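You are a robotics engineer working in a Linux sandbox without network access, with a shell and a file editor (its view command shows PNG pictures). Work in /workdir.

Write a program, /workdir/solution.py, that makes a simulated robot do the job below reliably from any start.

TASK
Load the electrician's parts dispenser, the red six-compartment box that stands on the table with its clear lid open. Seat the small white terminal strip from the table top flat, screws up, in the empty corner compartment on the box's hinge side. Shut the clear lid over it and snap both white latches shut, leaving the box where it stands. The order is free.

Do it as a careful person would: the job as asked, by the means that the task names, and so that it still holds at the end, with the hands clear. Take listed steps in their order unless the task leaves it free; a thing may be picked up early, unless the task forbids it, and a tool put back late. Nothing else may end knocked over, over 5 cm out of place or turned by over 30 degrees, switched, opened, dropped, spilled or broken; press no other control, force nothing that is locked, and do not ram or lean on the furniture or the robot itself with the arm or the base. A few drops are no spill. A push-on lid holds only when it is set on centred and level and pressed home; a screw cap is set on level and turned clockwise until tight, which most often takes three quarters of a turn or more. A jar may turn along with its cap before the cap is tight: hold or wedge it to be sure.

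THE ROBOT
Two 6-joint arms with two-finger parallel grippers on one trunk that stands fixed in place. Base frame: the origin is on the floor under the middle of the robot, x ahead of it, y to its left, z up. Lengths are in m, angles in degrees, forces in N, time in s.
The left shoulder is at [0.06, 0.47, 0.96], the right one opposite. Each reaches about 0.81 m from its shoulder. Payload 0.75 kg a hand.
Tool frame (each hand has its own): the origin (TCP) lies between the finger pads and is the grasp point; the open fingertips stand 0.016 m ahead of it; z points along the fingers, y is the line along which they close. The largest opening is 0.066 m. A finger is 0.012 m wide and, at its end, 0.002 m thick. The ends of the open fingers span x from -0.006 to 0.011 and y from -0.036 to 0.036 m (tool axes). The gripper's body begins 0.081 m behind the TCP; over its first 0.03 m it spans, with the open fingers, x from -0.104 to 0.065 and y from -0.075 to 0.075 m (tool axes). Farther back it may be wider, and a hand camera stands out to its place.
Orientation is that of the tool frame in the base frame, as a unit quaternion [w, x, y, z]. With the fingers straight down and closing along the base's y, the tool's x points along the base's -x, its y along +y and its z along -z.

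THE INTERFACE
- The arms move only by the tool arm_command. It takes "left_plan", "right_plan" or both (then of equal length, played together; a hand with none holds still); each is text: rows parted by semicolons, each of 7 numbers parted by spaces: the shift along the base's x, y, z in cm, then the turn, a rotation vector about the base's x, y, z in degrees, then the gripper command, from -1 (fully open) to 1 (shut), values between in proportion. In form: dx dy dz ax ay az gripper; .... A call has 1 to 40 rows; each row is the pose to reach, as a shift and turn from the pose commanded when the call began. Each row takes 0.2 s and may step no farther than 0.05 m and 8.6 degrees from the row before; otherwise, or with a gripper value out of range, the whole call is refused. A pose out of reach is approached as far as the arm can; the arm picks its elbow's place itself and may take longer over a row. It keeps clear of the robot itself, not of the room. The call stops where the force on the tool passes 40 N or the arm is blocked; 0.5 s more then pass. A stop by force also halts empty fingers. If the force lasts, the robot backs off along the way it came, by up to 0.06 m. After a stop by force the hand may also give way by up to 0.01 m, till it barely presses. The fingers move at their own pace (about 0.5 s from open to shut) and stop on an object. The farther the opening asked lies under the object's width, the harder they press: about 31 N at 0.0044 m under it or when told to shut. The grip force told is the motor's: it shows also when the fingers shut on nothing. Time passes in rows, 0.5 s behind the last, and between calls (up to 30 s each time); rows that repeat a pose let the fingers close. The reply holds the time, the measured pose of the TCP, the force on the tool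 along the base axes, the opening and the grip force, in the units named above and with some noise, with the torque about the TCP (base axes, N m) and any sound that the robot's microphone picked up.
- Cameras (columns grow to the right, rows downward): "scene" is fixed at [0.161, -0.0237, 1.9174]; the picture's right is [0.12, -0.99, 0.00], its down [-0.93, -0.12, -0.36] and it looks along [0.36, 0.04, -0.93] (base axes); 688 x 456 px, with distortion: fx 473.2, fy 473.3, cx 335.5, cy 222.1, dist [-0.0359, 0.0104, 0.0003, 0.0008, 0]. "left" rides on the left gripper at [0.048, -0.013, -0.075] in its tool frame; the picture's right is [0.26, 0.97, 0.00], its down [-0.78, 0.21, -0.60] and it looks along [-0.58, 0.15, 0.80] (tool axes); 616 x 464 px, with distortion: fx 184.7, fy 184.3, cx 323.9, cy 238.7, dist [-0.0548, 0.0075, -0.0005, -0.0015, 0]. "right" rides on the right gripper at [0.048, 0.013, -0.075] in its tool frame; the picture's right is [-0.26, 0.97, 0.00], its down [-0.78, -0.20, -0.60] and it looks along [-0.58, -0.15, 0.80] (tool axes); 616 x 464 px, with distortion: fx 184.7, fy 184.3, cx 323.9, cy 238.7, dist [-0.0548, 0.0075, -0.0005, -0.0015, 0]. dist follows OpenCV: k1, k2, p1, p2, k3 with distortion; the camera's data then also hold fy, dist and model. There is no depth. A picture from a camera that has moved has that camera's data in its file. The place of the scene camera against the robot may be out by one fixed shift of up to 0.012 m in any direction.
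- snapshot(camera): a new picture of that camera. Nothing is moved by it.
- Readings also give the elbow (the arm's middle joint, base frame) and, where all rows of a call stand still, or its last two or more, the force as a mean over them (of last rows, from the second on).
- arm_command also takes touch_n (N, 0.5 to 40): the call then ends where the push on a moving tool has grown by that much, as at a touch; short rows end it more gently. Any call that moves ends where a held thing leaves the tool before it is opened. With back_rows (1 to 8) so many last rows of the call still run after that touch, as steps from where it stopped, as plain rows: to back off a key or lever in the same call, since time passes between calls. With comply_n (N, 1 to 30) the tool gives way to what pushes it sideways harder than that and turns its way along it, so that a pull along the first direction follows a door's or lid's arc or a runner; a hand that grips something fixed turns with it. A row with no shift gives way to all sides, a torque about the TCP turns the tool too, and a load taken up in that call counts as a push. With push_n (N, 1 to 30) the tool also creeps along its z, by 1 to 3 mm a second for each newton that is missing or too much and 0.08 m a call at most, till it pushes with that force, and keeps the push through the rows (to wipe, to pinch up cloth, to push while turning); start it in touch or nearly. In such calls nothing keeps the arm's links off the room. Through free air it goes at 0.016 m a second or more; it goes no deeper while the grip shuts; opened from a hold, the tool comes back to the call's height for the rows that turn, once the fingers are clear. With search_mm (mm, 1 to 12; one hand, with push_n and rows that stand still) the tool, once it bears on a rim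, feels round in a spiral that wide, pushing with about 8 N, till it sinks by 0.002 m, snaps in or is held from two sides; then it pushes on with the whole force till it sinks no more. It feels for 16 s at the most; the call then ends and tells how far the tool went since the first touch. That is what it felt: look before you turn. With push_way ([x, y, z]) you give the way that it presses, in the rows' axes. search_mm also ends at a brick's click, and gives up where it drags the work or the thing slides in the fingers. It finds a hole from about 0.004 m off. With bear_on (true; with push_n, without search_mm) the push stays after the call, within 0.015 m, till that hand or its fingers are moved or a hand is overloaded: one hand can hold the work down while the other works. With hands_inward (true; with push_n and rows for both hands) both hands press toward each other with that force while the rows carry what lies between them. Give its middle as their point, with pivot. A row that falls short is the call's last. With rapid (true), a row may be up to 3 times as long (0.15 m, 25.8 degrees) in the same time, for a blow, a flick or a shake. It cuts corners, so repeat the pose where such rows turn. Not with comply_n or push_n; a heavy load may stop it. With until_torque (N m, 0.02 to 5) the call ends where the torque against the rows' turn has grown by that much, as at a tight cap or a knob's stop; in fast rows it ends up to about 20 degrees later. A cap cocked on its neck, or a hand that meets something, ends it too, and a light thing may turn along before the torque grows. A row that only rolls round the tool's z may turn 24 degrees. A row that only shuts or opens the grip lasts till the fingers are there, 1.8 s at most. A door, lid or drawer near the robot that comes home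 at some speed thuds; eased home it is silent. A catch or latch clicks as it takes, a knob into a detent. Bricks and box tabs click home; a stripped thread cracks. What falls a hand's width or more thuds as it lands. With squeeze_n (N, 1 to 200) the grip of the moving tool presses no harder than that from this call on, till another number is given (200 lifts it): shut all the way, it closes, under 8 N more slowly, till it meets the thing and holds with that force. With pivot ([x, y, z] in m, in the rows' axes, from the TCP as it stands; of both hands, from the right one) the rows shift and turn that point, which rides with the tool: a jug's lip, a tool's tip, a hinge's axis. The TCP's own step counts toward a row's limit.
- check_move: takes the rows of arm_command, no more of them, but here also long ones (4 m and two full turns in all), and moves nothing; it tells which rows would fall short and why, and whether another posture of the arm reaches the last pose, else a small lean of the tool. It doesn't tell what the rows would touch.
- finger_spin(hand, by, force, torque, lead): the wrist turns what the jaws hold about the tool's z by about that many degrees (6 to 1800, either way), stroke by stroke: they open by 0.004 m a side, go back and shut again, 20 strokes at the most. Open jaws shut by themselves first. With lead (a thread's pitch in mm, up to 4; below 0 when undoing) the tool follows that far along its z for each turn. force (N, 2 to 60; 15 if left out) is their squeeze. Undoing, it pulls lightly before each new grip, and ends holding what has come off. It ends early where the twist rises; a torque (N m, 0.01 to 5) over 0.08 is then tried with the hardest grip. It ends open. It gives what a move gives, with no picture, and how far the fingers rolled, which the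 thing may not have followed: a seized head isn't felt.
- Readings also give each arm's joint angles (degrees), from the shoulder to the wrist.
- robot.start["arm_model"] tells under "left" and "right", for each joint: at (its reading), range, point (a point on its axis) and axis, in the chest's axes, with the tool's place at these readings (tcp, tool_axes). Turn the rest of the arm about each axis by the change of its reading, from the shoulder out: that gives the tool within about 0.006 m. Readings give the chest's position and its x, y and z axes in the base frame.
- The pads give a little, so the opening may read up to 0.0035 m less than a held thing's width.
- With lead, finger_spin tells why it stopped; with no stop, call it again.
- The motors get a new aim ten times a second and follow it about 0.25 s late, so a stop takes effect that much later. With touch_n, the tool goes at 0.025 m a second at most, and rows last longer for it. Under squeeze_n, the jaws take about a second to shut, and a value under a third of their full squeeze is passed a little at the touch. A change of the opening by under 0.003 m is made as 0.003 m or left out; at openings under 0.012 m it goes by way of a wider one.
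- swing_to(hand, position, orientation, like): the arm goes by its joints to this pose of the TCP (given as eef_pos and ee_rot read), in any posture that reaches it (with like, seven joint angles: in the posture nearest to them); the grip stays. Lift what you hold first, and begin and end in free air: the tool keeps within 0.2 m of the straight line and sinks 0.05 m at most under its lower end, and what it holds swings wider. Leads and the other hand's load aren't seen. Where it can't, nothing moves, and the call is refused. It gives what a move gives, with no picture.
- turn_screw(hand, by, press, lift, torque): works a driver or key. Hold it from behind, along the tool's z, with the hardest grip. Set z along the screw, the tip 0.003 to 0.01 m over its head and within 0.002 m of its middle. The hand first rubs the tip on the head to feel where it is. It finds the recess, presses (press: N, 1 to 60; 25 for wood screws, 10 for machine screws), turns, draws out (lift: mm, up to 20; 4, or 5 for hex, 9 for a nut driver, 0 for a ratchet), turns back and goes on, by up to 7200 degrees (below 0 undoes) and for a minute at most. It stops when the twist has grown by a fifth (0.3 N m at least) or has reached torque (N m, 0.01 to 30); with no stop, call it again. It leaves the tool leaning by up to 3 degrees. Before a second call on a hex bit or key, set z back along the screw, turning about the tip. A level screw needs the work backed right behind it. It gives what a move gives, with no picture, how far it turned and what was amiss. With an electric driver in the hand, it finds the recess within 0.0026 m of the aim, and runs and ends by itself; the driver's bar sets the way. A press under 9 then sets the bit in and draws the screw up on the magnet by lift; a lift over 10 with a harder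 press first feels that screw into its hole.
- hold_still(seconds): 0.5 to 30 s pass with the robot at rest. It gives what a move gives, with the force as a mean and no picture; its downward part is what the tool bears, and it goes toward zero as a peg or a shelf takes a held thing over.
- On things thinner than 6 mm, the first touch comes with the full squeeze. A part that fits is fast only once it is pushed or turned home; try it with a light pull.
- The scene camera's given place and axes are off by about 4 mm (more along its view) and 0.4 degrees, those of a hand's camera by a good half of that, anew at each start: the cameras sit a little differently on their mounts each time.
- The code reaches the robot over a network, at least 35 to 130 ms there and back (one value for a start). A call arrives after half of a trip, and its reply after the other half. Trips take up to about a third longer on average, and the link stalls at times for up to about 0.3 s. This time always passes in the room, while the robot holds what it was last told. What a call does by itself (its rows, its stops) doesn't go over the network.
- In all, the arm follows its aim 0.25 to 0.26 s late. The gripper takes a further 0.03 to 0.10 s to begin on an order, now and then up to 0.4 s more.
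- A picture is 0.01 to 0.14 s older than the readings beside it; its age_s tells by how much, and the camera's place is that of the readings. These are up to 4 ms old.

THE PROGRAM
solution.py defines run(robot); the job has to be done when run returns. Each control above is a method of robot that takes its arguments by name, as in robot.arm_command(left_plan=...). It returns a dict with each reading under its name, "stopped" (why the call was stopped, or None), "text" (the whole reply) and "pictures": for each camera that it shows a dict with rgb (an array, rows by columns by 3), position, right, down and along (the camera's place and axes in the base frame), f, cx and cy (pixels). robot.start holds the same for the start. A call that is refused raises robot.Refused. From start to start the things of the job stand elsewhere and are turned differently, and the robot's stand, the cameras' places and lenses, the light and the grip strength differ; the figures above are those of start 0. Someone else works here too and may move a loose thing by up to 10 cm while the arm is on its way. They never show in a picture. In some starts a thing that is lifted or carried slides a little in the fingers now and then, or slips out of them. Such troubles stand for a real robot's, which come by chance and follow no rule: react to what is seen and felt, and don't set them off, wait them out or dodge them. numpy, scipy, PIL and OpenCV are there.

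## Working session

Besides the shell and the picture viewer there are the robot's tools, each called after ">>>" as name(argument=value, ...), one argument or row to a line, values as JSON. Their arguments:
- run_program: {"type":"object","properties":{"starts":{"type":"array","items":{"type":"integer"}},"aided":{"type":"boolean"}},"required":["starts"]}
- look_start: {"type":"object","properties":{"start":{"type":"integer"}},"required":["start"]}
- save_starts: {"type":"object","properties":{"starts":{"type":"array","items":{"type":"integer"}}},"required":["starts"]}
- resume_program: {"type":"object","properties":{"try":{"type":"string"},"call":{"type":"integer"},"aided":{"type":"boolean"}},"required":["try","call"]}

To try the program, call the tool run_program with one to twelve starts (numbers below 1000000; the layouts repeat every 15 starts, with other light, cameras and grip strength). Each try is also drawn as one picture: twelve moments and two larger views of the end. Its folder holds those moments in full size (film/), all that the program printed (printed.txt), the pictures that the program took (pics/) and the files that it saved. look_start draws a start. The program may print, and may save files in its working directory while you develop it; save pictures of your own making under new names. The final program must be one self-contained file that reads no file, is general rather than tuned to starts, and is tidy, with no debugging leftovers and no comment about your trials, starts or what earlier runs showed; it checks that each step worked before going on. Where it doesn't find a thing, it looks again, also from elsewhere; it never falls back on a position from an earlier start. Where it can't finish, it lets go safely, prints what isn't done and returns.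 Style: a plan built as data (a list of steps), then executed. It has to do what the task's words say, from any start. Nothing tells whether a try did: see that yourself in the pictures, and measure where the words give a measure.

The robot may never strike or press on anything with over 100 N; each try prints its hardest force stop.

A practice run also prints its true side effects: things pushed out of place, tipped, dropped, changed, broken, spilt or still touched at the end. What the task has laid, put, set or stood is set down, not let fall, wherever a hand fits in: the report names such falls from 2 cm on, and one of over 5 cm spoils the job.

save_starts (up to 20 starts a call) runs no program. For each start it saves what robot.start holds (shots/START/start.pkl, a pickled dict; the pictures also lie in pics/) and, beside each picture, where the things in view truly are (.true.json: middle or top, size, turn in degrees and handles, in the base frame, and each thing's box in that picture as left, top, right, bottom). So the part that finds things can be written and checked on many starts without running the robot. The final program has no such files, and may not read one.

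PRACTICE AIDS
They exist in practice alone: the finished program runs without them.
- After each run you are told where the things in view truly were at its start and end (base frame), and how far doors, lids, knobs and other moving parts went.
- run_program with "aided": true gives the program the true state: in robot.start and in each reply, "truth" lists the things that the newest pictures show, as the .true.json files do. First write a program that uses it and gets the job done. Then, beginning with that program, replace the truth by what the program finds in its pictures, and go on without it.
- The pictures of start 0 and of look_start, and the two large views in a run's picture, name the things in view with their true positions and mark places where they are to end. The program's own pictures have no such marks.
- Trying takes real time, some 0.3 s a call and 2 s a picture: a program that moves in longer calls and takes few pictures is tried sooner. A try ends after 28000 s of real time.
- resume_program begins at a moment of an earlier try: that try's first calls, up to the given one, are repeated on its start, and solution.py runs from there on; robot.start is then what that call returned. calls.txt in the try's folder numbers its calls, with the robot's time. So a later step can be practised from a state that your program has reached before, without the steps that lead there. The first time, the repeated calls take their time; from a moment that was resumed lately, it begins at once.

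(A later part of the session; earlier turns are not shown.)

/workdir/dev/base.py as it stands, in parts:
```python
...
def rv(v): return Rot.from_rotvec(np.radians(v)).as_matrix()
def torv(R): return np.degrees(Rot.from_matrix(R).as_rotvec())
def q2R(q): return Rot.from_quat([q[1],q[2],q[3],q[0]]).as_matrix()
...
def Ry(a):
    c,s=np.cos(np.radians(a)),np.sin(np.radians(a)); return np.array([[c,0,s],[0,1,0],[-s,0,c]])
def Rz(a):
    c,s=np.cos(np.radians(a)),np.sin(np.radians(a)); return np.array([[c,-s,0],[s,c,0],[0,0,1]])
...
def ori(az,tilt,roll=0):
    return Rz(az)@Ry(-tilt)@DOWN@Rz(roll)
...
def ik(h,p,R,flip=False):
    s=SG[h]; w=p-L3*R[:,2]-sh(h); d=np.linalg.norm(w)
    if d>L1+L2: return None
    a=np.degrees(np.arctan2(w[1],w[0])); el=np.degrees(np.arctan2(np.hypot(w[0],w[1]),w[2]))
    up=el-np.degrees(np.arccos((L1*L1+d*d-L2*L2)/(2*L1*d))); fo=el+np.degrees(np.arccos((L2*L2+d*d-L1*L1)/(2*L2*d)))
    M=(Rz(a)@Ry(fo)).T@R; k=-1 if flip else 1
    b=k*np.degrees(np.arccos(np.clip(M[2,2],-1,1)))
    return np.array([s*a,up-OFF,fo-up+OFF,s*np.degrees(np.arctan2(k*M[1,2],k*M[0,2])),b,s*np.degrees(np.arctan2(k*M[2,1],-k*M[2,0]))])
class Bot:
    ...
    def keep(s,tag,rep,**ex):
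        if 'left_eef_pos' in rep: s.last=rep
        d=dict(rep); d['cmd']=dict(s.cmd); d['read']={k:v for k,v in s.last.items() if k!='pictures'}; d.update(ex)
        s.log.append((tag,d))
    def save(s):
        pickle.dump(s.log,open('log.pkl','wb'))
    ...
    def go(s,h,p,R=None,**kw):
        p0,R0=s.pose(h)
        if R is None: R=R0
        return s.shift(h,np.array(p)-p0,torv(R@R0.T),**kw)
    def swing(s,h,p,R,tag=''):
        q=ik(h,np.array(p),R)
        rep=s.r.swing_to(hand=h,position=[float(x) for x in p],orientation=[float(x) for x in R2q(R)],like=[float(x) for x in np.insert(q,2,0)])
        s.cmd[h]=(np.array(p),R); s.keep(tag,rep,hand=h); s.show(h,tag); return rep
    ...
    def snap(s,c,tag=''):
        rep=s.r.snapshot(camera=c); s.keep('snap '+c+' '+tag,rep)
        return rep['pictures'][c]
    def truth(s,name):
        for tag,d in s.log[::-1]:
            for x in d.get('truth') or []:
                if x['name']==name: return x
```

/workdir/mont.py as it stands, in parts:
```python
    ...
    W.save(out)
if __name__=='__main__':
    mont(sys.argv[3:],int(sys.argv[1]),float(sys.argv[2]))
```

View /tmp/m1.png

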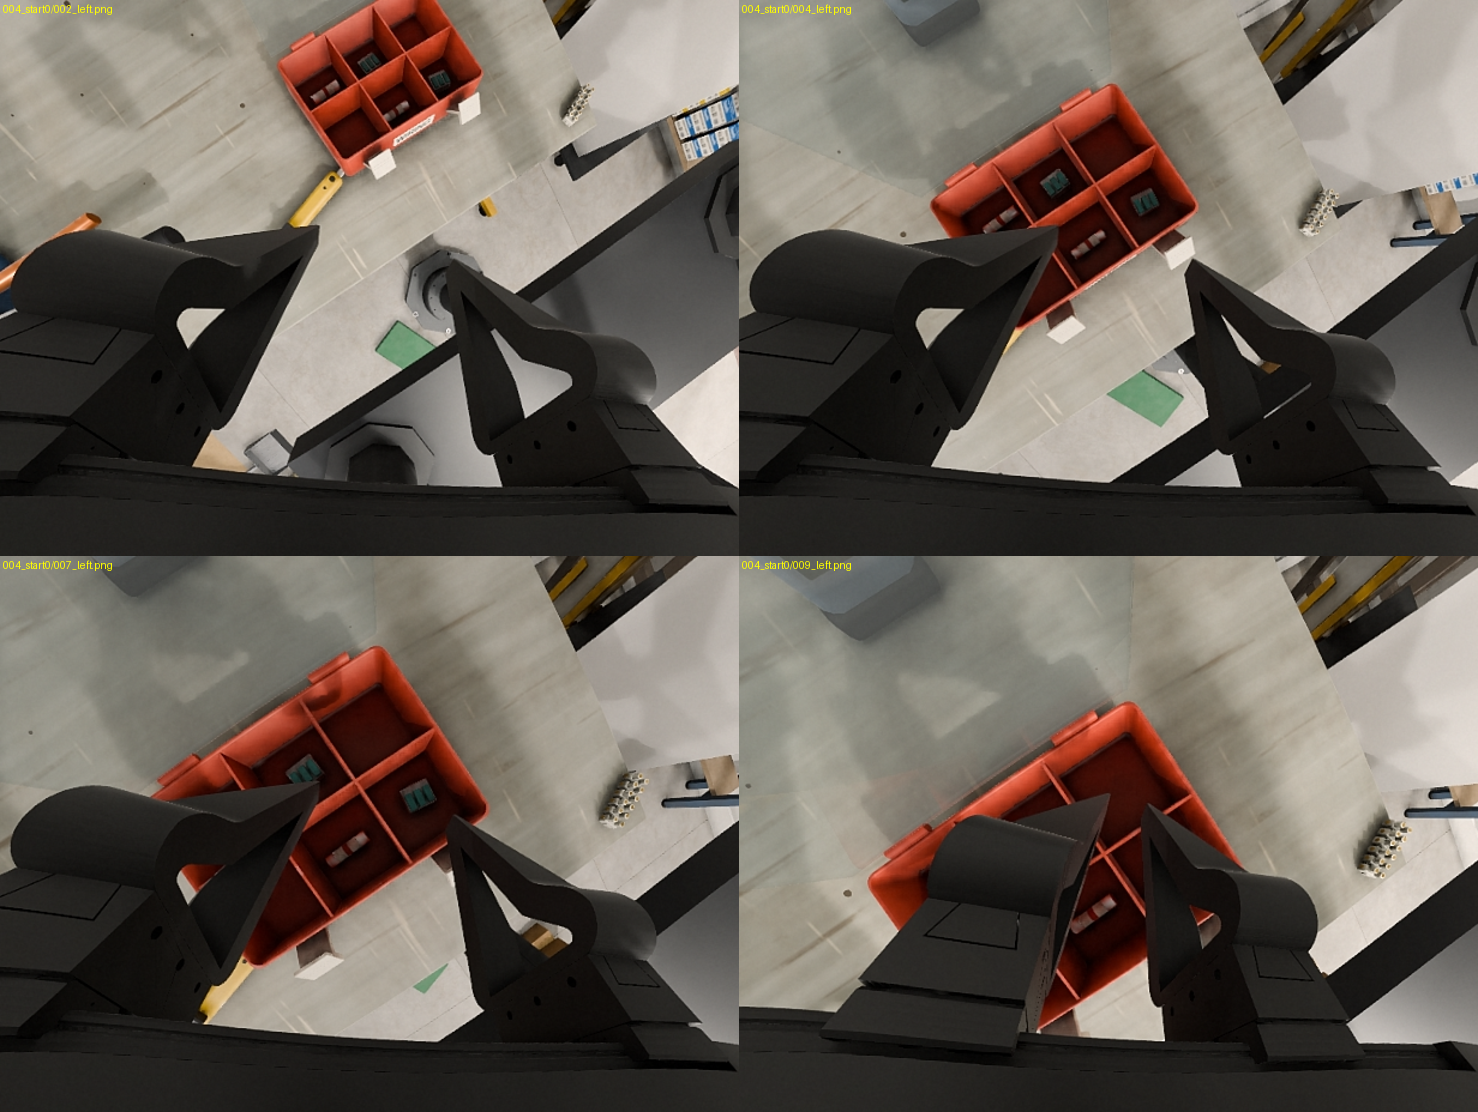

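View /tmp/m.png

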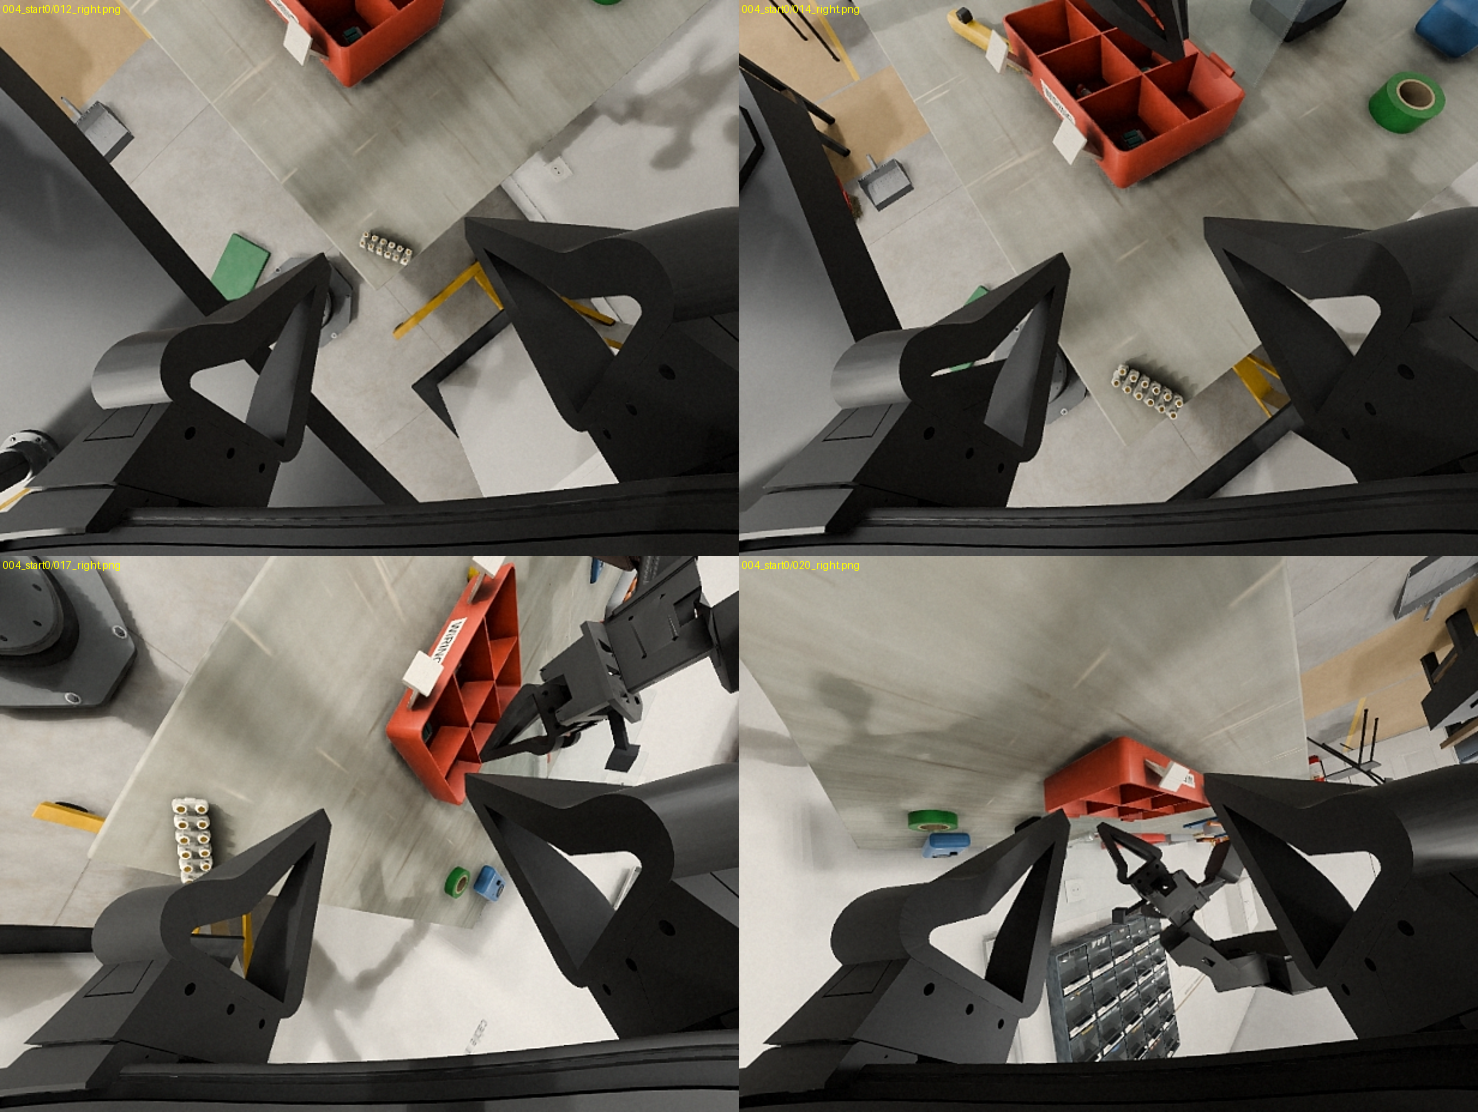

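```bash
cd /workdir/dev; cat > an1.py <<'E'
from base import *
import sys
L=pickle.load(open(sys.argv[1]+'/log.pkl','rb'))
prev={}
for i,(tag,d) in enumerate(L):
    if 'hand' not in d:
        t=[x for x in d.get('truth') or [] if 'left latch' in x['name'] or 'lid' in x['name']]
        print(i,tag,[(x['centre'],x['now']) for x in t]); continue
    h=d['hand']; p=np.array(d[h+'_eef_pos']); R=q2R(d[h+'_ee_rot'])
    qm=np.delete(d[h+'_joint angles'],2); qi=ik(h,p,R); qc=ik(h,*d['cmd'][h])
    if qc is None or qi is None: continue
    dq=qm-prev.get(h,qm); prev[h]=qm
    f=lambda v:' '.join('%5.2f'%x for x in v)
    print(i,tag,h[0],'ik-read',f(qi-qm)[:18],'| cmd-meas',f(qc-qm),'| moved',f(dq))
E
python3 an1.py ../runs/004_start0
```

```text
0 start [([0.67, 0.124, 0.995], 91.9), ([0.498, 0.185, 0.928], 45.5)]
1 sw l ik-read  0.01 -0.07  0.08  | cmd-meas -0.20 -1.76  0.24  0.17 -0.48  0.15 | moved  0.00  0.00  0.00  0.00  0.00  0.00
2 snap left  [([0.67, 0.124, 0.995], 91.9), ([0.498, 0.185, 0.928], 45.5)]
3 a l ik-read -0.06 -0.09 -0.01  | cmd-meas  0.28 -0.10 -1.57 -0.31  0.49  0.34 | moved  8.90 32.30 -28.10 -4.60 -6.70  9.50
4 snap left  [([0.67, 0.124, 0.995], 91.9), ([0.498, 0.185, 0.928], 45.5)]
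5 b l ik-read  0.06 -0.10  0.09  | cmd-meas -0.06 -0.67 -0.42  0.12 -0.55 -0.33 | moved -0.40 11.30 -9.20  0.30 -1.50 -0.70
6 snap left  [([0.67, 0.124, 0.995], 91.9), ([0.498, 0.185, 0.928], 45.5)]
7 c l ik-read  0.01 -0.16  0.16  | cmd-meas  0.01 -0.73 -0.36 -0.11 -0.22  0.15 | moved -0.70 13.40 -20.10  0.00  6.40  0.00
8 snap left  [([0.67, 0.124, 0.995], 91.9), ([0.498, 0.185, 0.928], 45.5)]
9 snap scene  [([0.67, 0.124, 0.995], 91.9), ([0.498, 0.185, 0.928], 45.5)]
10 sw r ik-read -0.05 -0.11  0.07  | cmd-meas  0.14 -0.21  0.10  0.11 -0.48  0.10 | moved  0.00  0.00  0.00  0.00  0.00  0.00
11 snap right  [([0.67, 0.124, 0.995], 91.9), ([0.498, 0.185, 0.928], 45.5)]
12 d r ik-read  0.05 -0.05  0.08  | cmd-meas  0.16 -0.17 -0.78  0.80 -0.49 -0.45 | moved  2.40 15.10 -3.20 17.40 -23.80 -18.10
13 snap right  [([0.67, 0.124, 0.995], 91.9), ([0.498, 0.185, 0.928], 45.5)]
14 d r ik-read  0.01 -0.04  0.06  | cmd-meas  0.12 -0.40 -0.47  0.09 -0.23 -0.63 | moved  0.40  0.60 -7.40 -9.20 10.30 -69.70
15 snap right  [([0.67, 0.124, 0.995], 91.9), ([0.498, 0.185, 0.928], 45.5)]
16 d r ik-read -0.01 -0.00 -0.01  | cmd-meas -0.34 -1.95  0.01  0.43  0.08 -0.59 | moved -3.70 -21.70 26.70 12.30 -6.70 -84.50
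17 d r ik-read  0.04 -0.06  0.17  | cmd-meas -0.01 -0.13 -0.83  0.12 -0.25 -0.38 | moved  5.40 23.50 -23.00 -6.80 -3.40 -10.40
18 snap right  [([0.67, 0.124, 0.995], 91.9), ([0.498, 0.185, 0.928], 45.5)]
19 e l ik-read -0.01 -0.16  0.21  | cmd-meas -0.11 -3.46  0.98  0.04 -0.60 -0.17 | moved -0.80 -9.90 17.50  1.00 -5.60 -1.90
20 s0 l ik-read -0.02 -0.12  0.14  | cmd-meas -0.19 -2.61 -0.14  0.09 -0.01 -0.18 | moved -0.10 -0.20  0.00  0.00 -0.10 -0.10
21 s0 l ik-read  0.06 -0.04 -0.08  | cmd-meas -0.17 -1.95 -0.59  0.15  0.20 -0.19 | moved -0.20  0.00 -0.70  0.00  0.30 -0.10
22 s0 l ik-read  0.08 -0.05  0.08  | cmd-meas -0.24 -1.17 -0.48  0.20  0.03 -0.30 | moved -0.10 -0.10 -1.30  0.00  0.70  0.00
23 s0 l ik-read -0.05 -0.14  0.19  | cmd-meas -0.32 -0.68 -0.39  0.15  0.07 -0.29 | moved -0.10  0.20 -1.30  0.10  0.50 -0.10
24 s0 l ik-read -0.00 -0.07  0.08  | cmd-meas -0.04 -1.37  0.62  0.10 -0.37 -0.20 | moved -0.10  0.00  0.20  0.00 -0.10  0.00
25 s0 l ik-read  0.01 -0.02 -0.00  | cmd-meas  0.13 -2.05  0.41  0.05 -0.30 -0.09 | moved  0.00  0.00  1.40  0.00 -0.60  0.00
26 s0 l ik-read -0.02 -0.02 -0.07  | cmd-meas  0.21 -2.71  0.66 -0.01 -0.51  0.12 | moved  0.10  0.00  0.90  0.00 -0.30 -0.10
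27 s0 l ik-read  0.05 -0.10  0.04  | cmd-meas  0.19 -2.96 -0.02 -0.06 -0.10  0.23 | moved  0.20 -0.40  1.80  0.00 -0.90  0.00
28 s0 l ik-read -0.04 -0.12  0.10  | cmd-meas  0.17 -2.90  0.07 -0.12 -0.19  0.35 | moved  0.20 -0.70  1.00  0.00 -0.40  0.00
29 s0 l ik-read -0.04 -0.06  0.12  | cmd-meas  0.16 -2.73 -0.26 -0.19  0.05  0.28 | moved  0.20 -0.80  1.40  0.00 -0.70  0.20
30 s0 l ik-read  0.00 -0.03  0.10  | cmd-meas  0.24 -2.84 -0.02 -0.15 -0.11  0.32 | moved  0.10 -0.50  0.80 -0.10 -0.30  0.10
31 s0 l ik-read  0.03 -0.09  0.11  | cmd-meas  0.23 -2.74 -0.20 -0.22 -0.05  0.26 | moved  0.20 -0.70  1.20  0.00 -0.50  0.20
32 s0 l ik-read  0.04 -0.03  0.05  | cmd-meas  0.04 -2.04 -0.82 -0.05  0.19  0.12 | moved  0.00 -0.10 -0.40 -0.10  0.20  0.00
33 s0 l ik-read  0.03 -0.03  0.10  | cmd-meas -0.14 -1.43 -1.26  0.01  0.45 -0.02 | moved  0.00  0.00 -0.60  0.00  0.20  0.00
34 s0 l ik-read -0.03  0.01 -0.01  | cmd-meas -0.23 -0.80 -1.13  0.08  0.51 -0.15 | moved -0.10  0.00 -1.20  0.00  0.40  0.00
35 s0 l ik-read  0.01 -0.12  0.15  | cmd-meas -0.11 -0.26 -1.22  0.04  0.50 -0.07 | moved -0.30  0.10 -1.00  0.10  0.50 -0.20
36 s1 l ik-read  0.02 -0.07  0.13  | cmd-meas -0.19 -0.68 -0.42  0.15  0.15 -0.16 | moved -0.20  0.00 -0.10  0.10  0.10 -0.30
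37 s1 l ik-read -0.01 -0.03  0.09  | cmd-meas -0.27 -1.08 -0.52  0.16  0.12 -0.16 | moved -0.20  0.00  0.80  0.20 -0.20 -0.40
38 s1 l ik-read  0.05 -0.11  0.03  | cmd-meas -0.26 -1.58 -0.25  0.17 -0.01 -0.26 | moved -0.30  0.10  0.40  0.20 -0.10 -0.30
39 s1 l ik-read -0.03 -0.08  0.06  | cmd-meas -0.24 -1.97  0.02  0.18 -0.12 -0.26 | moved -0.30  0.00  0.40  0.20 -0.10 -0.40
40 s1 l ik-read  0.01 -0.02  0.08  | cmd-meas  0.04 -1.48 -0.75 -0.03  0.19  0.14 | moved  0.00 -0.10  0.10  0.00 -0.10  0.00
41 s1 l ik-read  0.02 -0.04  0.08  | cmd-meas  0.23 -1.08 -0.82 -0.14  0.32  0.34 | moved  0.10  0.00 -0.60 -0.10  0.10  0.20
42 s1 l ik-read -0.05  0.03 -0.11  | cmd-meas  0.21 -0.68 -1.02 -0.15  0.35  0.44 | moved  0.30  0.00 -0.50 -0.20  0.20  0.30
43 s1 l ik-read  0.03 -0.17  0.26  | cmd-meas  0.19 -0.36 -0.92 -0.16  0.30  0.33 | moved  0.30  0.10 -0.80 -0.20  0.30  0.50
44 s1 l ik-read  0.01 -0.08  0.02  | cmd-meas  0.17 -0.24 -1.05 -0.17  0.25  0.32 | moved  0.30  0.30 -0.60 -0.20  0.30  0.40
45 s1 l ik-read -0.02 -0.09  0.04  | cmd-meas  0.15 -0.52 -0.79 -0.18  0.31  0.31 | moved  0.30  0.70 -1.00 -0.20  0.20  0.40
46 s1 l ik-read  0.01 -0.15  0.17  | cmd-meas  0.22 -0.38 -0.95 -0.18  0.38  0.40 | moved  0.20  0.30 -0.60 -0.20  0.20  0.30
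47 s1 l ik-read  0.01  0.01 -0.03  | cmd-meas  0.20 -0.33 -0.92 -0.19  0.26  0.28 | moved  0.30  0.40 -0.80 -0.20  0.40  0.50
48 s1 l ik-read  0.01 -0.05  0.01  | cmd-meas -0.08 -0.88 -0.05  0.12 -0.02 -0.10 | moved  0.00  0.10 -0.10 -0.10  0.00  0.00
49 s1 l ik-read  0.01 -0.08  0.10  | cmd-meas -0.15 -1.32  0.51  0.22 -0.29 -0.19 | moved -0.20  0.00  0.20  0.10  0.00 -0.30
50 s1 l ik-read -0.05 -0.04 -0.00  | cmd-meas -0.23 -1.74  0.35  0.13 -0.25 -0.18 | moved -0.20  0.00  0.90  0.30 -0.30 -0.40
51 s1 l ik-read  0.07 -0.06  0.14  | cmd-meas -0.11 -2.16  0.48  0.14 -0.40 -0.17 | moved -0.40  0.00  0.60  0.20 -0.10 -0.40
52 s2 l ik-read  0.01 -0.03  0.01  | cmd-meas -0.11 -2.19 -0.15  0.07  0.14 -0.05 | moved  0.00  0.00  0.10  0.00  0.00  0.00
53 s2 l ik-read  0.02 -0.02 -0.11  | cmd-meas -0.11 -2.21 -0.70  0.01  0.20  0.06 | moved  0.00  0.00  0.00  0.00  0.50  0.00
54 s2 l ik-read  0.03 -0.09  0.03  | cmd-meas -0.11 -2.22 -0.75 -0.05  0.25  0.17 | moved  0.00  0.00 -0.50  0.00  0.50  0.00
55 s2 l ik-read  0.04 -0.01  0.00  | cmd-meas -0.11 -2.12 -0.82 -0.11  0.32  0.18 | moved  0.00 -0.10 -0.50  0.00  0.50  0.10
56 s2 l ik-read -0.01 -0.07  0.20  | cmd-meas -0.11 -2.12 -0.15 -0.05 -0.25  0.07 | moved  0.00  0.00 -0.10  0.00  0.00  0.00
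57 s2 l ik-read  0.02 -0.02  0.06  | cmd-meas -0.11 -2.11  0.30  0.01 -0.30  0.06 | moved  0.00  0.00  0.10  0.00 -0.50 -0.10
58 s2 l ik-read -0.01 -0.03  0.03  | cmd-meas -0.11 -2.09  0.05  0.07 -0.16 -0.05 | moved  0.00  0.00  0.80  0.00 -0.70  0.00
59 s2 l ik-read  0.04 -0.05  0.12  | cmd-meas -0.11 -2.06 -0.02  0.14 -0.20 -0.17 | moved  0.00  0.00  0.60  0.00 -0.50  0.00
60 s2 l ik-read -0.01 -0.07  0.06  | cmd-meas -0.11 -2.03  0.19  0.10 -0.25 -0.18 | moved  0.00  0.00  0.30  0.10 -0.50 -0.10
61 s2 l ik-read  0.01 -0.13  0.16  | cmd-meas -0.11 -1.99 -0.10  0.07 -0.08 -0.10 | moved  0.00  0.00  0.80  0.10 -0.70 -0.20
62 s2 l ik-read -0.04 -0.09  0.11  | cmd-meas -0.11 -1.95 -0.20  0.13 -0.12 -0.11 | moved  0.00  0.00  0.60  0.00 -0.50 -0.10
63 s2 l ik-read  0.01 -0.09  0.11  | cmd-meas -0.11 -1.90 -0.22  0.10 -0.05 -0.13 | moved  0.00  0.00  0.50  0.10 -0.60 -0.10
64 s2 l ik-read  0.01 -0.12  0.15  | cmd-meas -0.11 -1.95 -0.70  0.03  0.48 -0.01 | moved  0.00  0.00  0.00  0.00  0.00  0.00
65 s2 l ik-read -0.04 -0.16  0.12  | cmd-meas -0.11 -1.99 -1.00 -0.03  0.42  0.10 | moved  0.00  0.00 -0.20  0.00  0.60  0.00
66 s2 l ik-read -0.01 -0.04  0.06  | cmd-meas -0.11 -1.93 -1.11 -0.10  0.45  0.22 | moved  0.00 -0.10 -0.40  0.00  0.50  0.00
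67 s2 l ik-read -0.01 -0.00 -0.02  | cmd-meas -0.11 -1.96 -1.12 -0.16  0.40  0.23 | moved  0.00  0.00 -0.50  0.00  0.60  0.10
68 hold l ik-read -0.03 -0.09  0.29  | cmd-meas -0.11 -1.86 -0.92 -0.06  0.40  0.23 | moved  0.00 -0.10 -0.20 -0.10  0.00  0.00
```

```bash
cd /workdir/dev; cat > vis.py <<'E'
from base import *
from scipy.ndimage import map_coordinates, gaussian_filter
class View:
    def __init__(s,pic):
        s.rgb=np.asarray(pic['rgb']); s.h,s.w=s.rgb.shape[:2]
        s.c=np.array(pic['position'],float)
        u,_,vt=np.linalg.svd(np.array([pic['right'],pic['down'],pic['along']],float).T); s.R=u@vt
        s.f=np.array([pic['f'],pic.get('fy',pic['f'])]); s.pp=np.array([pic['cx'],pic['cy']]); s.d=np.array(pic.get('dist',np.zeros(5)),float)
        s.red=s.rgb[...,0].astype(np.float32)-s.rgb[...,1]
    def project(s,P):
        Q=(np.asarray(P)-s.c)@s.R; z=np.maximum(Q[...,2],1e-3)
        x,y=np.clip(Q[...,0]/z,-3,3),np.clip(Q[...,1]/z,-3,3); r=x*x+y*y; k1,k2,p1,p2,k3=s.d
        k=1+r*(k1+r*(k2+r*k3))
        return np.stack([x*k+2*p1*x*y+p2*(r+2*x*x),y*k+p1*(r+2*y*y)+2*p2*x*y],-1)*s.f+s.pp
    def rays(s,uv):
        K=np.array([[s.f[0],0,s.pp[0]],[0,s.f[1],s.pp[1]],[0,0,1]])
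        n=cv2.undistortPointsIter(np.asarray(uv,float).reshape(-1,1,2),K,s.d,None,None,(3,30,1e-6)).reshape(-1,2)
        return np.c_[n,np.ones(len(n))]@s.R.T
    def on_plane(s,uv,z):
        d=s.rays(uv); return s.c+d*((z-s.c[2])/d[:,2])[:,None]
def sample(img,uv): return map_coordinates(img,[uv[...,1],uv[...,0]],order=1,mode='nearest')
def logs(run):
    return pickle.load(open(glob.glob(f'/workdir/runs/{run:03d}_*')[0]+'/log.pkl','rb'))
import glob
def draw(v,P,img=None,col=(0,255,0),S=2):
    if img is None: img=cv2.resize(v.rgb,None,fx=S,fy=S,interpolation=cv2.INTER_CUBIC)
    for p in v.project(P):
        cv2.circle(img,(int((p[0]+.5)*S*4),int((p[1]+.5)*S*4)),3,col,-1,cv2.LINE_AA,2)
    return img
def savemont(ims,cols,out='/tmp/m.png'):
    h=max(i.shape[0] for i in ims); w=max(i.shape[1] for i in ims)
    W=np.zeros((h*((len(ims)+cols-1)//cols),w*cols,3),np.uint8)
    for k,i in enumerate(ims): W[k//cols*h:k//cols*h+i.shape[0],k%cols*w:k%cols*w+i.shape[1]]=i
    cv2.imwrite(out,W[...,::-1])
E
cat > boxfit.py <<'E'
from vis import *
from scipy.optimize import least_squares
G=dict(hx=.0685,hy=.1,H=.04,wall=.002,div=.0008,yd=.033,xd=0.,dz=0.,r=.006,taper=0.)
def model(G):
    "edge samples: point, outward normal, kind (0 top edge, 1 bottom edge)"
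    P=[];N=[];K=[]
    def seg(a,b,n,k,m):
        for t in np.linspace(0,1,m): P.append(np.array(a)*(1-t)+np.array(b)*t);N.append(n);K.append(k)
    hx,hy,w,d,yd,xd,dz=G['hx'],G['hy'],G['wall'],G['div'],G['yd'],G['xd'],G['dz']; m=.009
    for z,k,t in((0,0,0),(-G['H'],1,G['taper'])):
        seg([-hx+t,-hy+m,z],[-hx+t,hy-m,z],[-1,0,0],k,36)
        if k: seg([hx-t,-hy+m,z],[hx-t,hy-m,z],[1,0,0],k,36)
        else:
            seg([hx,-.038,z],[hx,.038,z],[1,0,0],k,18)
            for s in(-1,1): seg([hx,s*.082,z],[hx,s*(hy-m),z],[1,0,0],k,3)
        for s in(-1,1): seg([-hx+m,s*(hy-t),z],[hx-m,s*(hy-t),z],[0,s,0],k,26)
    for s in(-1,1):
        for a,b in((-hy+m,-yd-.005),(-yd+.005,yd-.005),(yd+.005,hy-m)):
            seg([xd+s*d,a,dz],[xd+s*d,b,dz],[s,0,0],2,10)
            seg([s*(hx-w),a,0],[s*(hx-w),b,0],[-s,0,0],3,10)
        for a,b in((-hx+m,-.005),(.005,hx-m)):
            for y in(-yd,yd): seg([a,y+s*d,dz],[b,y+s*d,dz],[0,s,0],2,10)
            seg([a,s*(hy-w),0],[b,s*(hy-w),0],[0,-s,0],3,10)
    return np.array(P),np.array(N,float),np.array(K)
def edges(v,p,R,M):
    P,N,K=M; W=p+P@R.T; Nw=N@R.T; T=np.cross([0,0,1],N)@R.T
    to=v.c-W; facing=(to*Nw).sum(1)/np.linalg.norm(to,axis=1)
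    ok=np.where(K==1,facing>.03,facing<.0)
    uv=v.project(W); t=v.project(W+T*1e-3)-uv; n=np.c_[t[:,1],-t[:,0]]; n/=np.linalg.norm(n,axis=1)[:,None]+1e-9
    n*=np.sign(((v.project(W+Nw*1e-3)-uv)*n).sum(1))[:,None]
    ok&=(uv>4).all(1)&(uv<[v.w-5,v.h-5]).all(1)&((W-v.c)@v.R[:,2]>.02)
    return np.flatnonzero(ok),uv[ok],n[ok]
def match(v,uv,n,K,reach):
    s=np.arange(-reach-2,reach+2.01,.5); pts=uv[:,None]+n[:,None]*s[None,:,None]
    pr=sample(v.red,pts); g=(pr[:,:-2]-pr[:,2:])[:,3:-3]; s=s[4:-4]
    ins=pr[:,1:-7]; out=sample(v.rgb[...,0].astype(np.float32),pts)[:,8:]; outg=sample(v.rgb[...,1].astype(np.float32),pts)[:,8:]
    outred=(out-outg)/(out+outg+10)
    good=np.where((K<2)[:,None],(outred<.3)&(outg>55),outred>.3)
    g2=g*good; j=(g2*(1-.3*np.abs(s)/reach)).argmax(1); i=np.arange(len(j)); jj=np.clip(j,1,len(s)-2)
    a,b,c=g[i,jj-1],g[i,jj],g[i,jj+1]; off=np.clip((a-c)/(2*(a-2*b+c)-1e-9),-1,1)*.5
    return uv+n*(s[jj]+off)[:,None],g2[i,j]>8
def moved(p,R,x): return p+x[:3],rv(x[3:])@R
def refine(v,p,R,M,reaches=(14,10,7,5,3,3,2,2),sig=(.03,8)):
    p0,R0=p,R
    for reach in reaches:
        i,uv,n=edges(v,p,R,M); m,ok=match(v,uv,n,M[2][i],reach); tot=len(i); i,m,n=i[ok],m[ok],n[ok]
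        def res(x):
            a,B=moved(p,R,x); return ((v.project(a+M[0][i]@B.T)-m)*n).sum(1)
        x=np.zeros(6); st=np.r_[[1e-4]*3,[.05]*3]; r0=res(x); J=np.stack([(res(np.eye(6)[k]*st[k])-r0)/st[k] for k in range(6)],1)
        Wp=np.diag(1/np.repeat(sig,3)**2); e=np.r_[p-p0,torv(R@R0.T)]
        for _ in range(6):
            w=1/(1+((r0+J@x)/(.25*reach))**2)/(.3*reach)**2/3
            x=-np.linalg.solve(J.T@(J*w[:,None])+Wp,J.T@(w*r0)+Wp@e)
        r=res(x); p,R=moved(p,R,x)
    return p,R,dict(i=i,m=m,n=n,r=r,inl=int((abs(r)<1).sum()),tot=tot)
def coarse(v,p,R,M,span=45):
    i,uv,n=edges(v,p,R,M); D=gaussian_filter(np.clip(v.red,0,110),2.); gy,gx=np.gradient(D)
    o=np.stack(np.meshgrid(*[np.arange(-span,span+1,3.)]*2),-1).reshape(-1,2); pts=uv[None]+o[:,None]
    sc=-(sample(gx,pts)*n[:,0]+sample(gy,pts)*n[:,1]).sum(1); out=[]
    c=uv.mean(0)
    for _ in range(4):
        k=sc.argmax(); a,b=v.rays([c,c+o[k]]); Q=Rot.align_vectors([b],[a])[0].as_matrix()
        out.append((v.c+Q@(p-v.c),Q@R)); sc[np.linalg.norm(o-o[k],axis=1)<10]=-1e9
    return out
def fit(v,p,R,M):
    return max((refine(v,a,B,M) for a,B in coarse(v,p,R,M)),key=lambda r:r[2]['inl'])
if __name__=='__main__':
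    RB=Ry(5.7)@Rz(.4); pB=np.array([.5815,.124,.908])+RB[:,2]*.02
    S=[]
    for run,ids in((4,[2,4,6,8,13,15]),(3,[2,4,6])):
        L=logs(run)
        for k in ids:
            (c,pic),=L[k][1]['pictures'].items(); S.append([View(pic),pB,RB,L[k][1],c])
    M=model(G)
    for s in S: s[1],s[2],_=fit(s[0],pB,RB,M)
    keys=['hx','H','wall','div','yd','xd','dz','taper']
    for it in range(5):
        M=model(G); I=[]
        for s in S: s[1],s[2],inf=refine(s[0],s[1],s[2],M,(4,3,3)); I.append(inf)
        def res(x):
            g=dict(G); g.update(zip(keys,x[:len(keys)])); P=model(g)[0]; o=[]
            for k,(s,f) in enumerate(zip(S,I)):
                a,B=moved(s[1],s[2],x[len(keys)+6*k:][:6]); o.append(((s[0].project(a+P[f['i']]@B.T)-f['m'])*f['n']).sum(1))
            return np.concatenate(o)
        r=least_squares(res,np.r_[[G[k] for k in keys],np.zeros(6*len(S))],loss='cauchy',f_scale=.5,x_scale='jac',max_nfev=15)
        G.update(zip(keys,r.x))
        for k,s in enumerate(S): s[1],s[2]=moved(s[1],s[2],r.x[len(keys)+6*k:][:6])
    print({k:round(float(x),5) for k,x in G.items()}); M=model(G); ims=[]
    for s in S:
        v=s[0]; p,R,f=refine(v,s[1],s[2],M,(3,2,2)); h=s[4]; d=s[3].get('read') or None
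        print(h,f['inl'],f['tot'],'dp',(p-pB)*1000,'dr',torv(R@RB.T),'rms',np.median(abs(f['r'])).round(2))
        i,uv,n=edges(v,p,R,M); im=draw(v,p+M[0][i]@R.T,col=(0,0,255)); draw(v,p+M[0][f['i'][abs(f['r'])<1]]@R.T,im); ims.append(im[:600,250:1050])
    savemont([ims[k] for k in(1,3,4,7)],2)
    pickle.dump([(s[1],s[2]) for s in S],open('/tmp/fits.pkl','wb'))
E
time python3 boxfit.py
```

```text
{'hx': 0.06994, 'hy': 0.1, 'H': 0.03966, 'wall': 0.00271, 'div': 0.00131, 'yd': 0.03259, 'xd': -0.0001, 'dz': -0.00057, 'r': 0.006, 'taper': 0.00084}
left 183 219 dp [ -5.1053 -13.3374   3.8572] dr [-2.6188  0.6142 -2.1045] rms 0.11
left 158 212 dp [ 1.4178 -1.7365 -3.8157] dr [-2.4572  1.2601 -1.8312] rms 0.12
left 122 182 dp [ 2.7065  2.3839 -4.202 ] dr [-2.6363  1.0535 -1.7057] rms 0.09
left 89 182 dp [ 4.4492  4.4442 -4.4346] dr [-2.5166  1.0127 -2.222 ] rms 0.1
right 126 207 dp [16.0821 -5.7778  8.4028] dr [ 2.553   1.6295 -3.2192] rms 0.16
right 154 232 dp [12.9407  0.0422  8.7475] dr [ 2.5019  1.7432 -2.8316] rms 0.22
left 168 212 dp [  0.2996 -12.7585  -0.2493] dr [-2.3398  1.9582 -2.2236] rms 0.09
left 179 210 dp [ 7.1669 -3.6869 -0.0697] dr [-2.2735  1.663  -1.6401] rms 0.1
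left 153 175 dp [ 9.4601 -0.4904  0.5638] dr [-2.056   1.4377 -1.3588] rms 0.14
real	0m19.180s
user	0m20.136s
sys	0m1.649s
```

View /tmp/m.png

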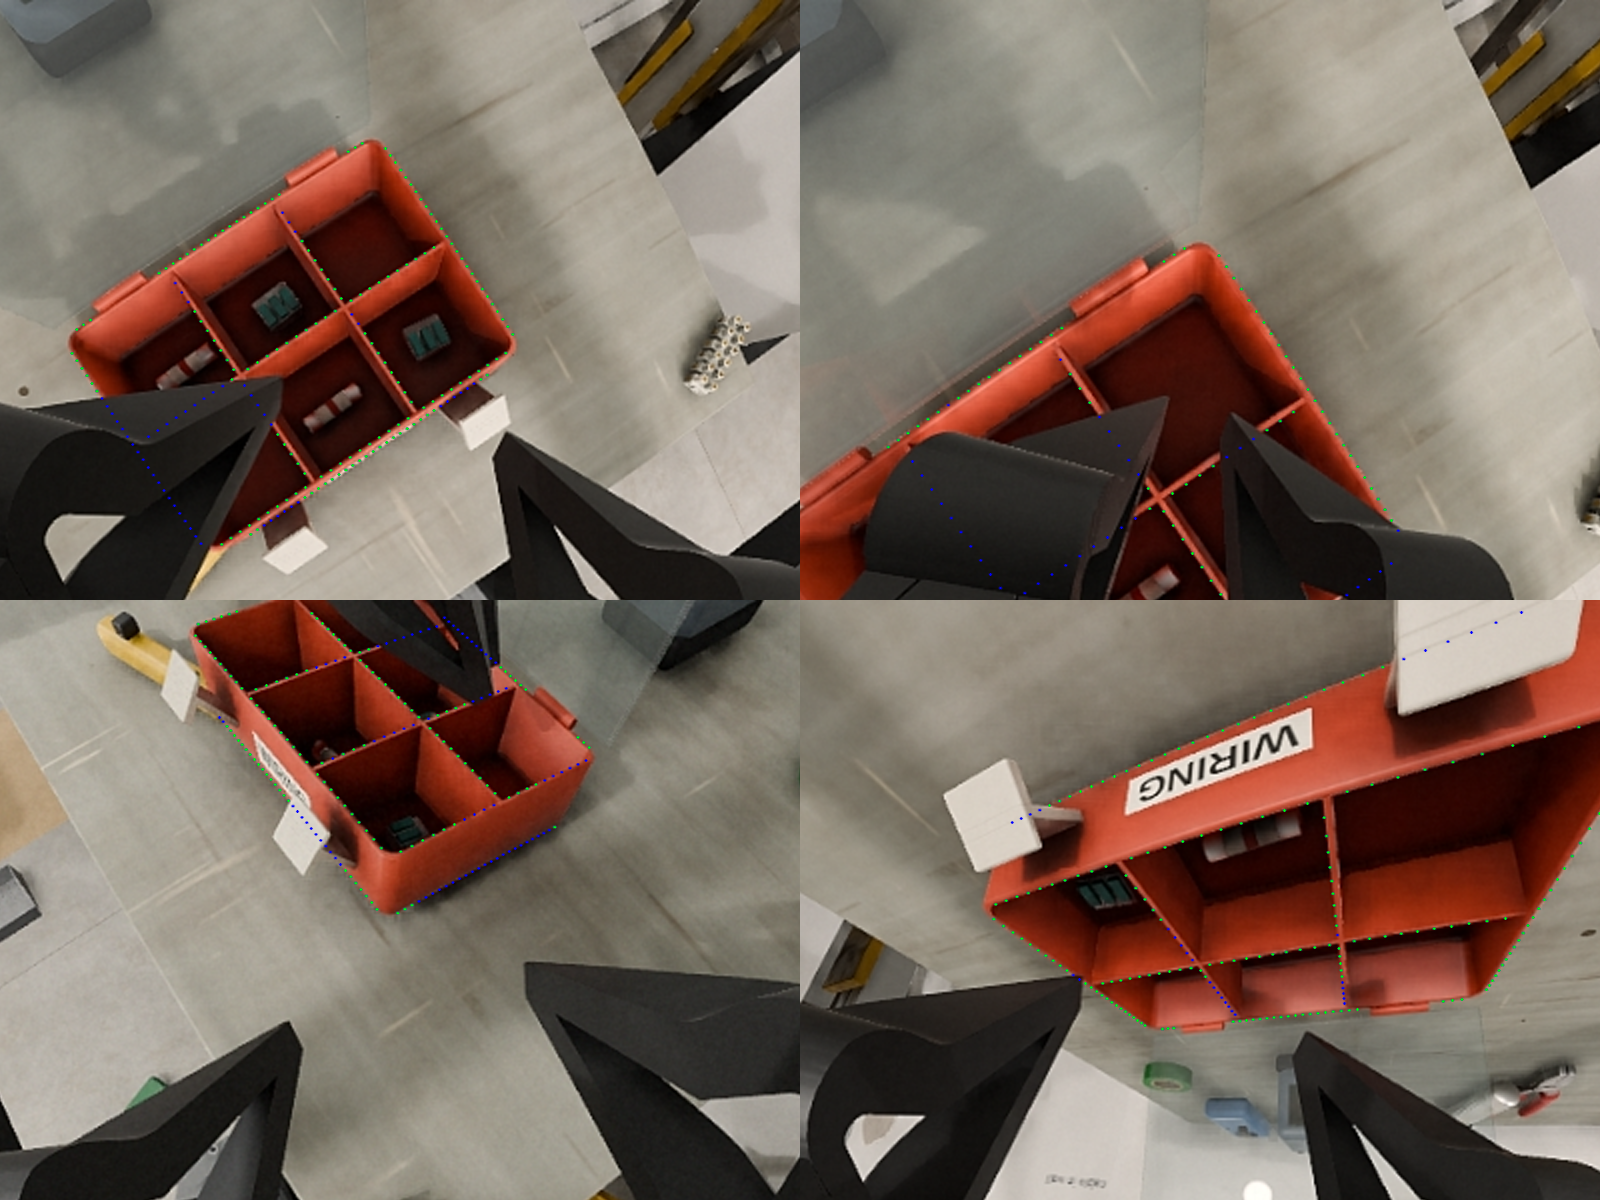

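```bash
cd /workdir/dev; sed -i "s/^G=dict.*/G=dict(hx=.07,hy=.1,H=.04,wall=.0027,div=.0012,yd=.0326,xd=0.,dz=-.0005,r=.006,taper=.0007)/" boxfit.py; cat > an2.py <<'E'
from boxfit import *
F=pickle.load(open('/tmp/fits.pkl','rb')); RB=Ry(5.7)@Rz(.4); pB=np.array([.583,.124,.908])+RB[:,2]*.019
k=0
for run,ids in((4,[2,4,6,8,13,15]),(3,[2,4,6])):
    L=logs(run)
    for j in ids:
        (h,pic),=L[j][1]['pictures'].items(); d=[x[1] for x in L[:j] if 'left_eef_pos' in x[1]][-1]
        p,R=F[k]; k+=1; t=np.array(d[h+'_eef_pos']); Q=RB@R.T
        T=q2R(d[h+'_ee_rot']); v=View(pic)
        print(h,t,'true-read',(Q@(t-p)+pB-t)*1000,'rot',torv(Q),'cam in tool',(v.c-t)@T)
E
python3 an2.py
python3 - <<'E'
import sys; sys.path.insert(0,'/workdir/dev')
from base import *
piv=np.array([.657,.124,.923])
for ang in (110,98,90,70,50,30,10):
    for y in (.07,.0):
        p=piv+[-.125*np.cos(np.radians(ang)),y,.125*np.sin(np.radians(ang))]
        print(ang,y,p,[(t,ik('left',p,ori(az,t,180)).round(0)) for az,t in ((-35,40),(-35,50),(-35,60)) if ik('left',p,ori(az,t,180)) is not None][:1])
E
```

```text
left [0.4026 0.258  1.1082] true-read [-0.5301 -1.3847 -0.3048] rot [ 2.6219 -0.6052  2.0977] cam in tool [ 0.0486 -0.0133 -0.0757]
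left [0.5147 0.1229 1.0378] true-read [-2.4053 -5.3866  1.1224] rot [ 2.4563 -1.2599  1.8315] cam in tool [ 0.0489 -0.013  -0.0754]
left [0.553  0.0998 0.9873] true-read [-1.6073 -6.2616  1.2826] rot [ 2.6378 -1.0526  1.7052] cam in tool [ 0.0485 -0.0131 -0.0758]
left [0.5944 0.0798 0.9674] true-read [-1.8848 -6.0515  1.4007] rot [ 2.5141 -1.007   2.2203] cam in tool [ 0.049  -0.0131 -0.0756]
right [ 0.4676 -0.0643  0.9908] true-read [-5.8598  1.1671 -4.891 ] rot [-2.5383 -1.6421  3.2285] cam in tool [ 0.0486  0.0131 -0.075 ]
right [ 0.4691 -0.0624  1.0116] true-read [-4.5876 -2.7953 -5.3532] rot [-2.5008 -1.7623  2.8431] cam in tool [ 0.0483  0.0133 -0.0752]
left [0.4595 0.1764 1.0696] true-read [-6.0442  2.0412 -2.6846] rot [ 2.3379 -1.961   2.2225] cam in tool [ 0.0466 -0.012  -0.0753]
left [0.5318 0.126  1.0036] true-read [-8.0371 -1.0063 -2.5331] rot [ 2.2733 -1.6624  1.6405] cam in tool [ 0.0457 -0.0123 -0.0747]
left [0.5623 0.1036 0.9774] true-read [-8.7845 -2.0093 -3.1144] rot [ 2.0674 -1.4596  1.3606] cam in tool [ 0.0467 -0.0124 -0.0756]
110 0.07 [0.6998 0.194  1.0405] [(50, array([ 20.,  43.,  41.,  15.,  48., 160.]))]
110 0.0 [0.6998 0.124  1.0405] [(60, array([ 26.,  46.,  42.,  14.,  34., 164.]))]
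98 0.07 [0.6744 0.194  1.0468] [(40, array([ 22.,  46.,  30.,   9.,  65., 166.]))]
98 0.0 [0.6744 0.124  1.0468] [(50, array([ 28.,  46.,  35.,   7.,  50., 171.]))]
90 0.07 [0.657 0.194 1.048] [(40, array([ 22.,  39.,  42.,   9.,  60., 166.]))]
90 0.0 [0.657 0.124 1.048] [(50, array([ 29.,  40.,  45.,   7.,  45., 171.]))]
70 0.07 [0.6142 0.194  1.0405] [(40, array([ 24.,  28.,  63.,   9.,  50., 166.]))]
70 0.0 [0.6142 0.124  1.0405] [(40, array([ 31.,  36.,  48.,   3.,  55., 175.]))]
50 0.07 [0.5767 0.194  1.0188] [(40, array([ 26.,  21.,  78.,   9.,  42., 167.]))]
50 0.0 [0.5767 0.124  1.0188] [(40, array([ 34.,  28.,  67.,   1.,  45., 178.]))]
30 0.07 [0.5487 0.194  0.9855] [(40, array([ 28.,  17.,  90.,   8.,  33., 167.]))]
30 0.0 [0.5487 0.124  0.9855] [(40, array([  35.,   24.,   79.,   -0.,   37., -179.]))]
10 0.07 [0.5339 0.194  0.9447] [(40, array([ 29.,  18.,  97.,  10.,  25., 167.]))]
10 0.0 [0.5339 0.124  0.9447] [(40, array([  36.,   25.,   87.,   -2.,   28., -177.]))]
```

```bash
cd /workdir/dev; cat > mk.sh <<'E'
#!/bin/bash
# join the development files into one program
for f in "$@"; do sed -e '/^from \(base\|vis\|boxfit\|strip\|ctl\) import/d' -e "/^if __name__/,\$d" $f; done > ../solution.py
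E
chmod +x mk.sh; cat > e3.py <<'E'
def state(b):
    o=[]
    for n in ('lid','left latch','right latch'):
        x=b.truth('wiring compartment box '+n); o.append((x['now'],x['pivot']))
    x=b.truth('wiring compartment box'); print('      ',o,x['centre'],x['yaw'],x['tilt'])
def run(robot):
    b=Bot(robot)
    try:
        state(b)
        for i in range(4):
            b.keep('hold',robot.hold_still(seconds=30)); state(b)
        piv=np.array(b.truth('wiring compartment box lid')['pivot'])
        R=ori(-38,50,180)
        b.swing('left',[0.45,0.30,1.15],R,'sw')
        def at(ang,r=.125): return piv+[-r*np.cos(np.radians(ang)),.07,r*np.sin(np.radians(ang))]-.016*R[:,2]
        b.go('left',at(108,.19),g=1,tag='over'); b.snap('left')
        b.go('left',at(114,.135),tag='behind'); b.snap('left'); b.snap('scene'); state(b)
        for a in (105,95,85,75,65):
            b.go('left',at(a,.135),tag='a%d'%a,step=.01); state(b)
        b.snap('left'); b.snap('scene'); state(b)
    finally: b.save()
E
./mk.sh base.py e3.py
```

```text
(no output)
```

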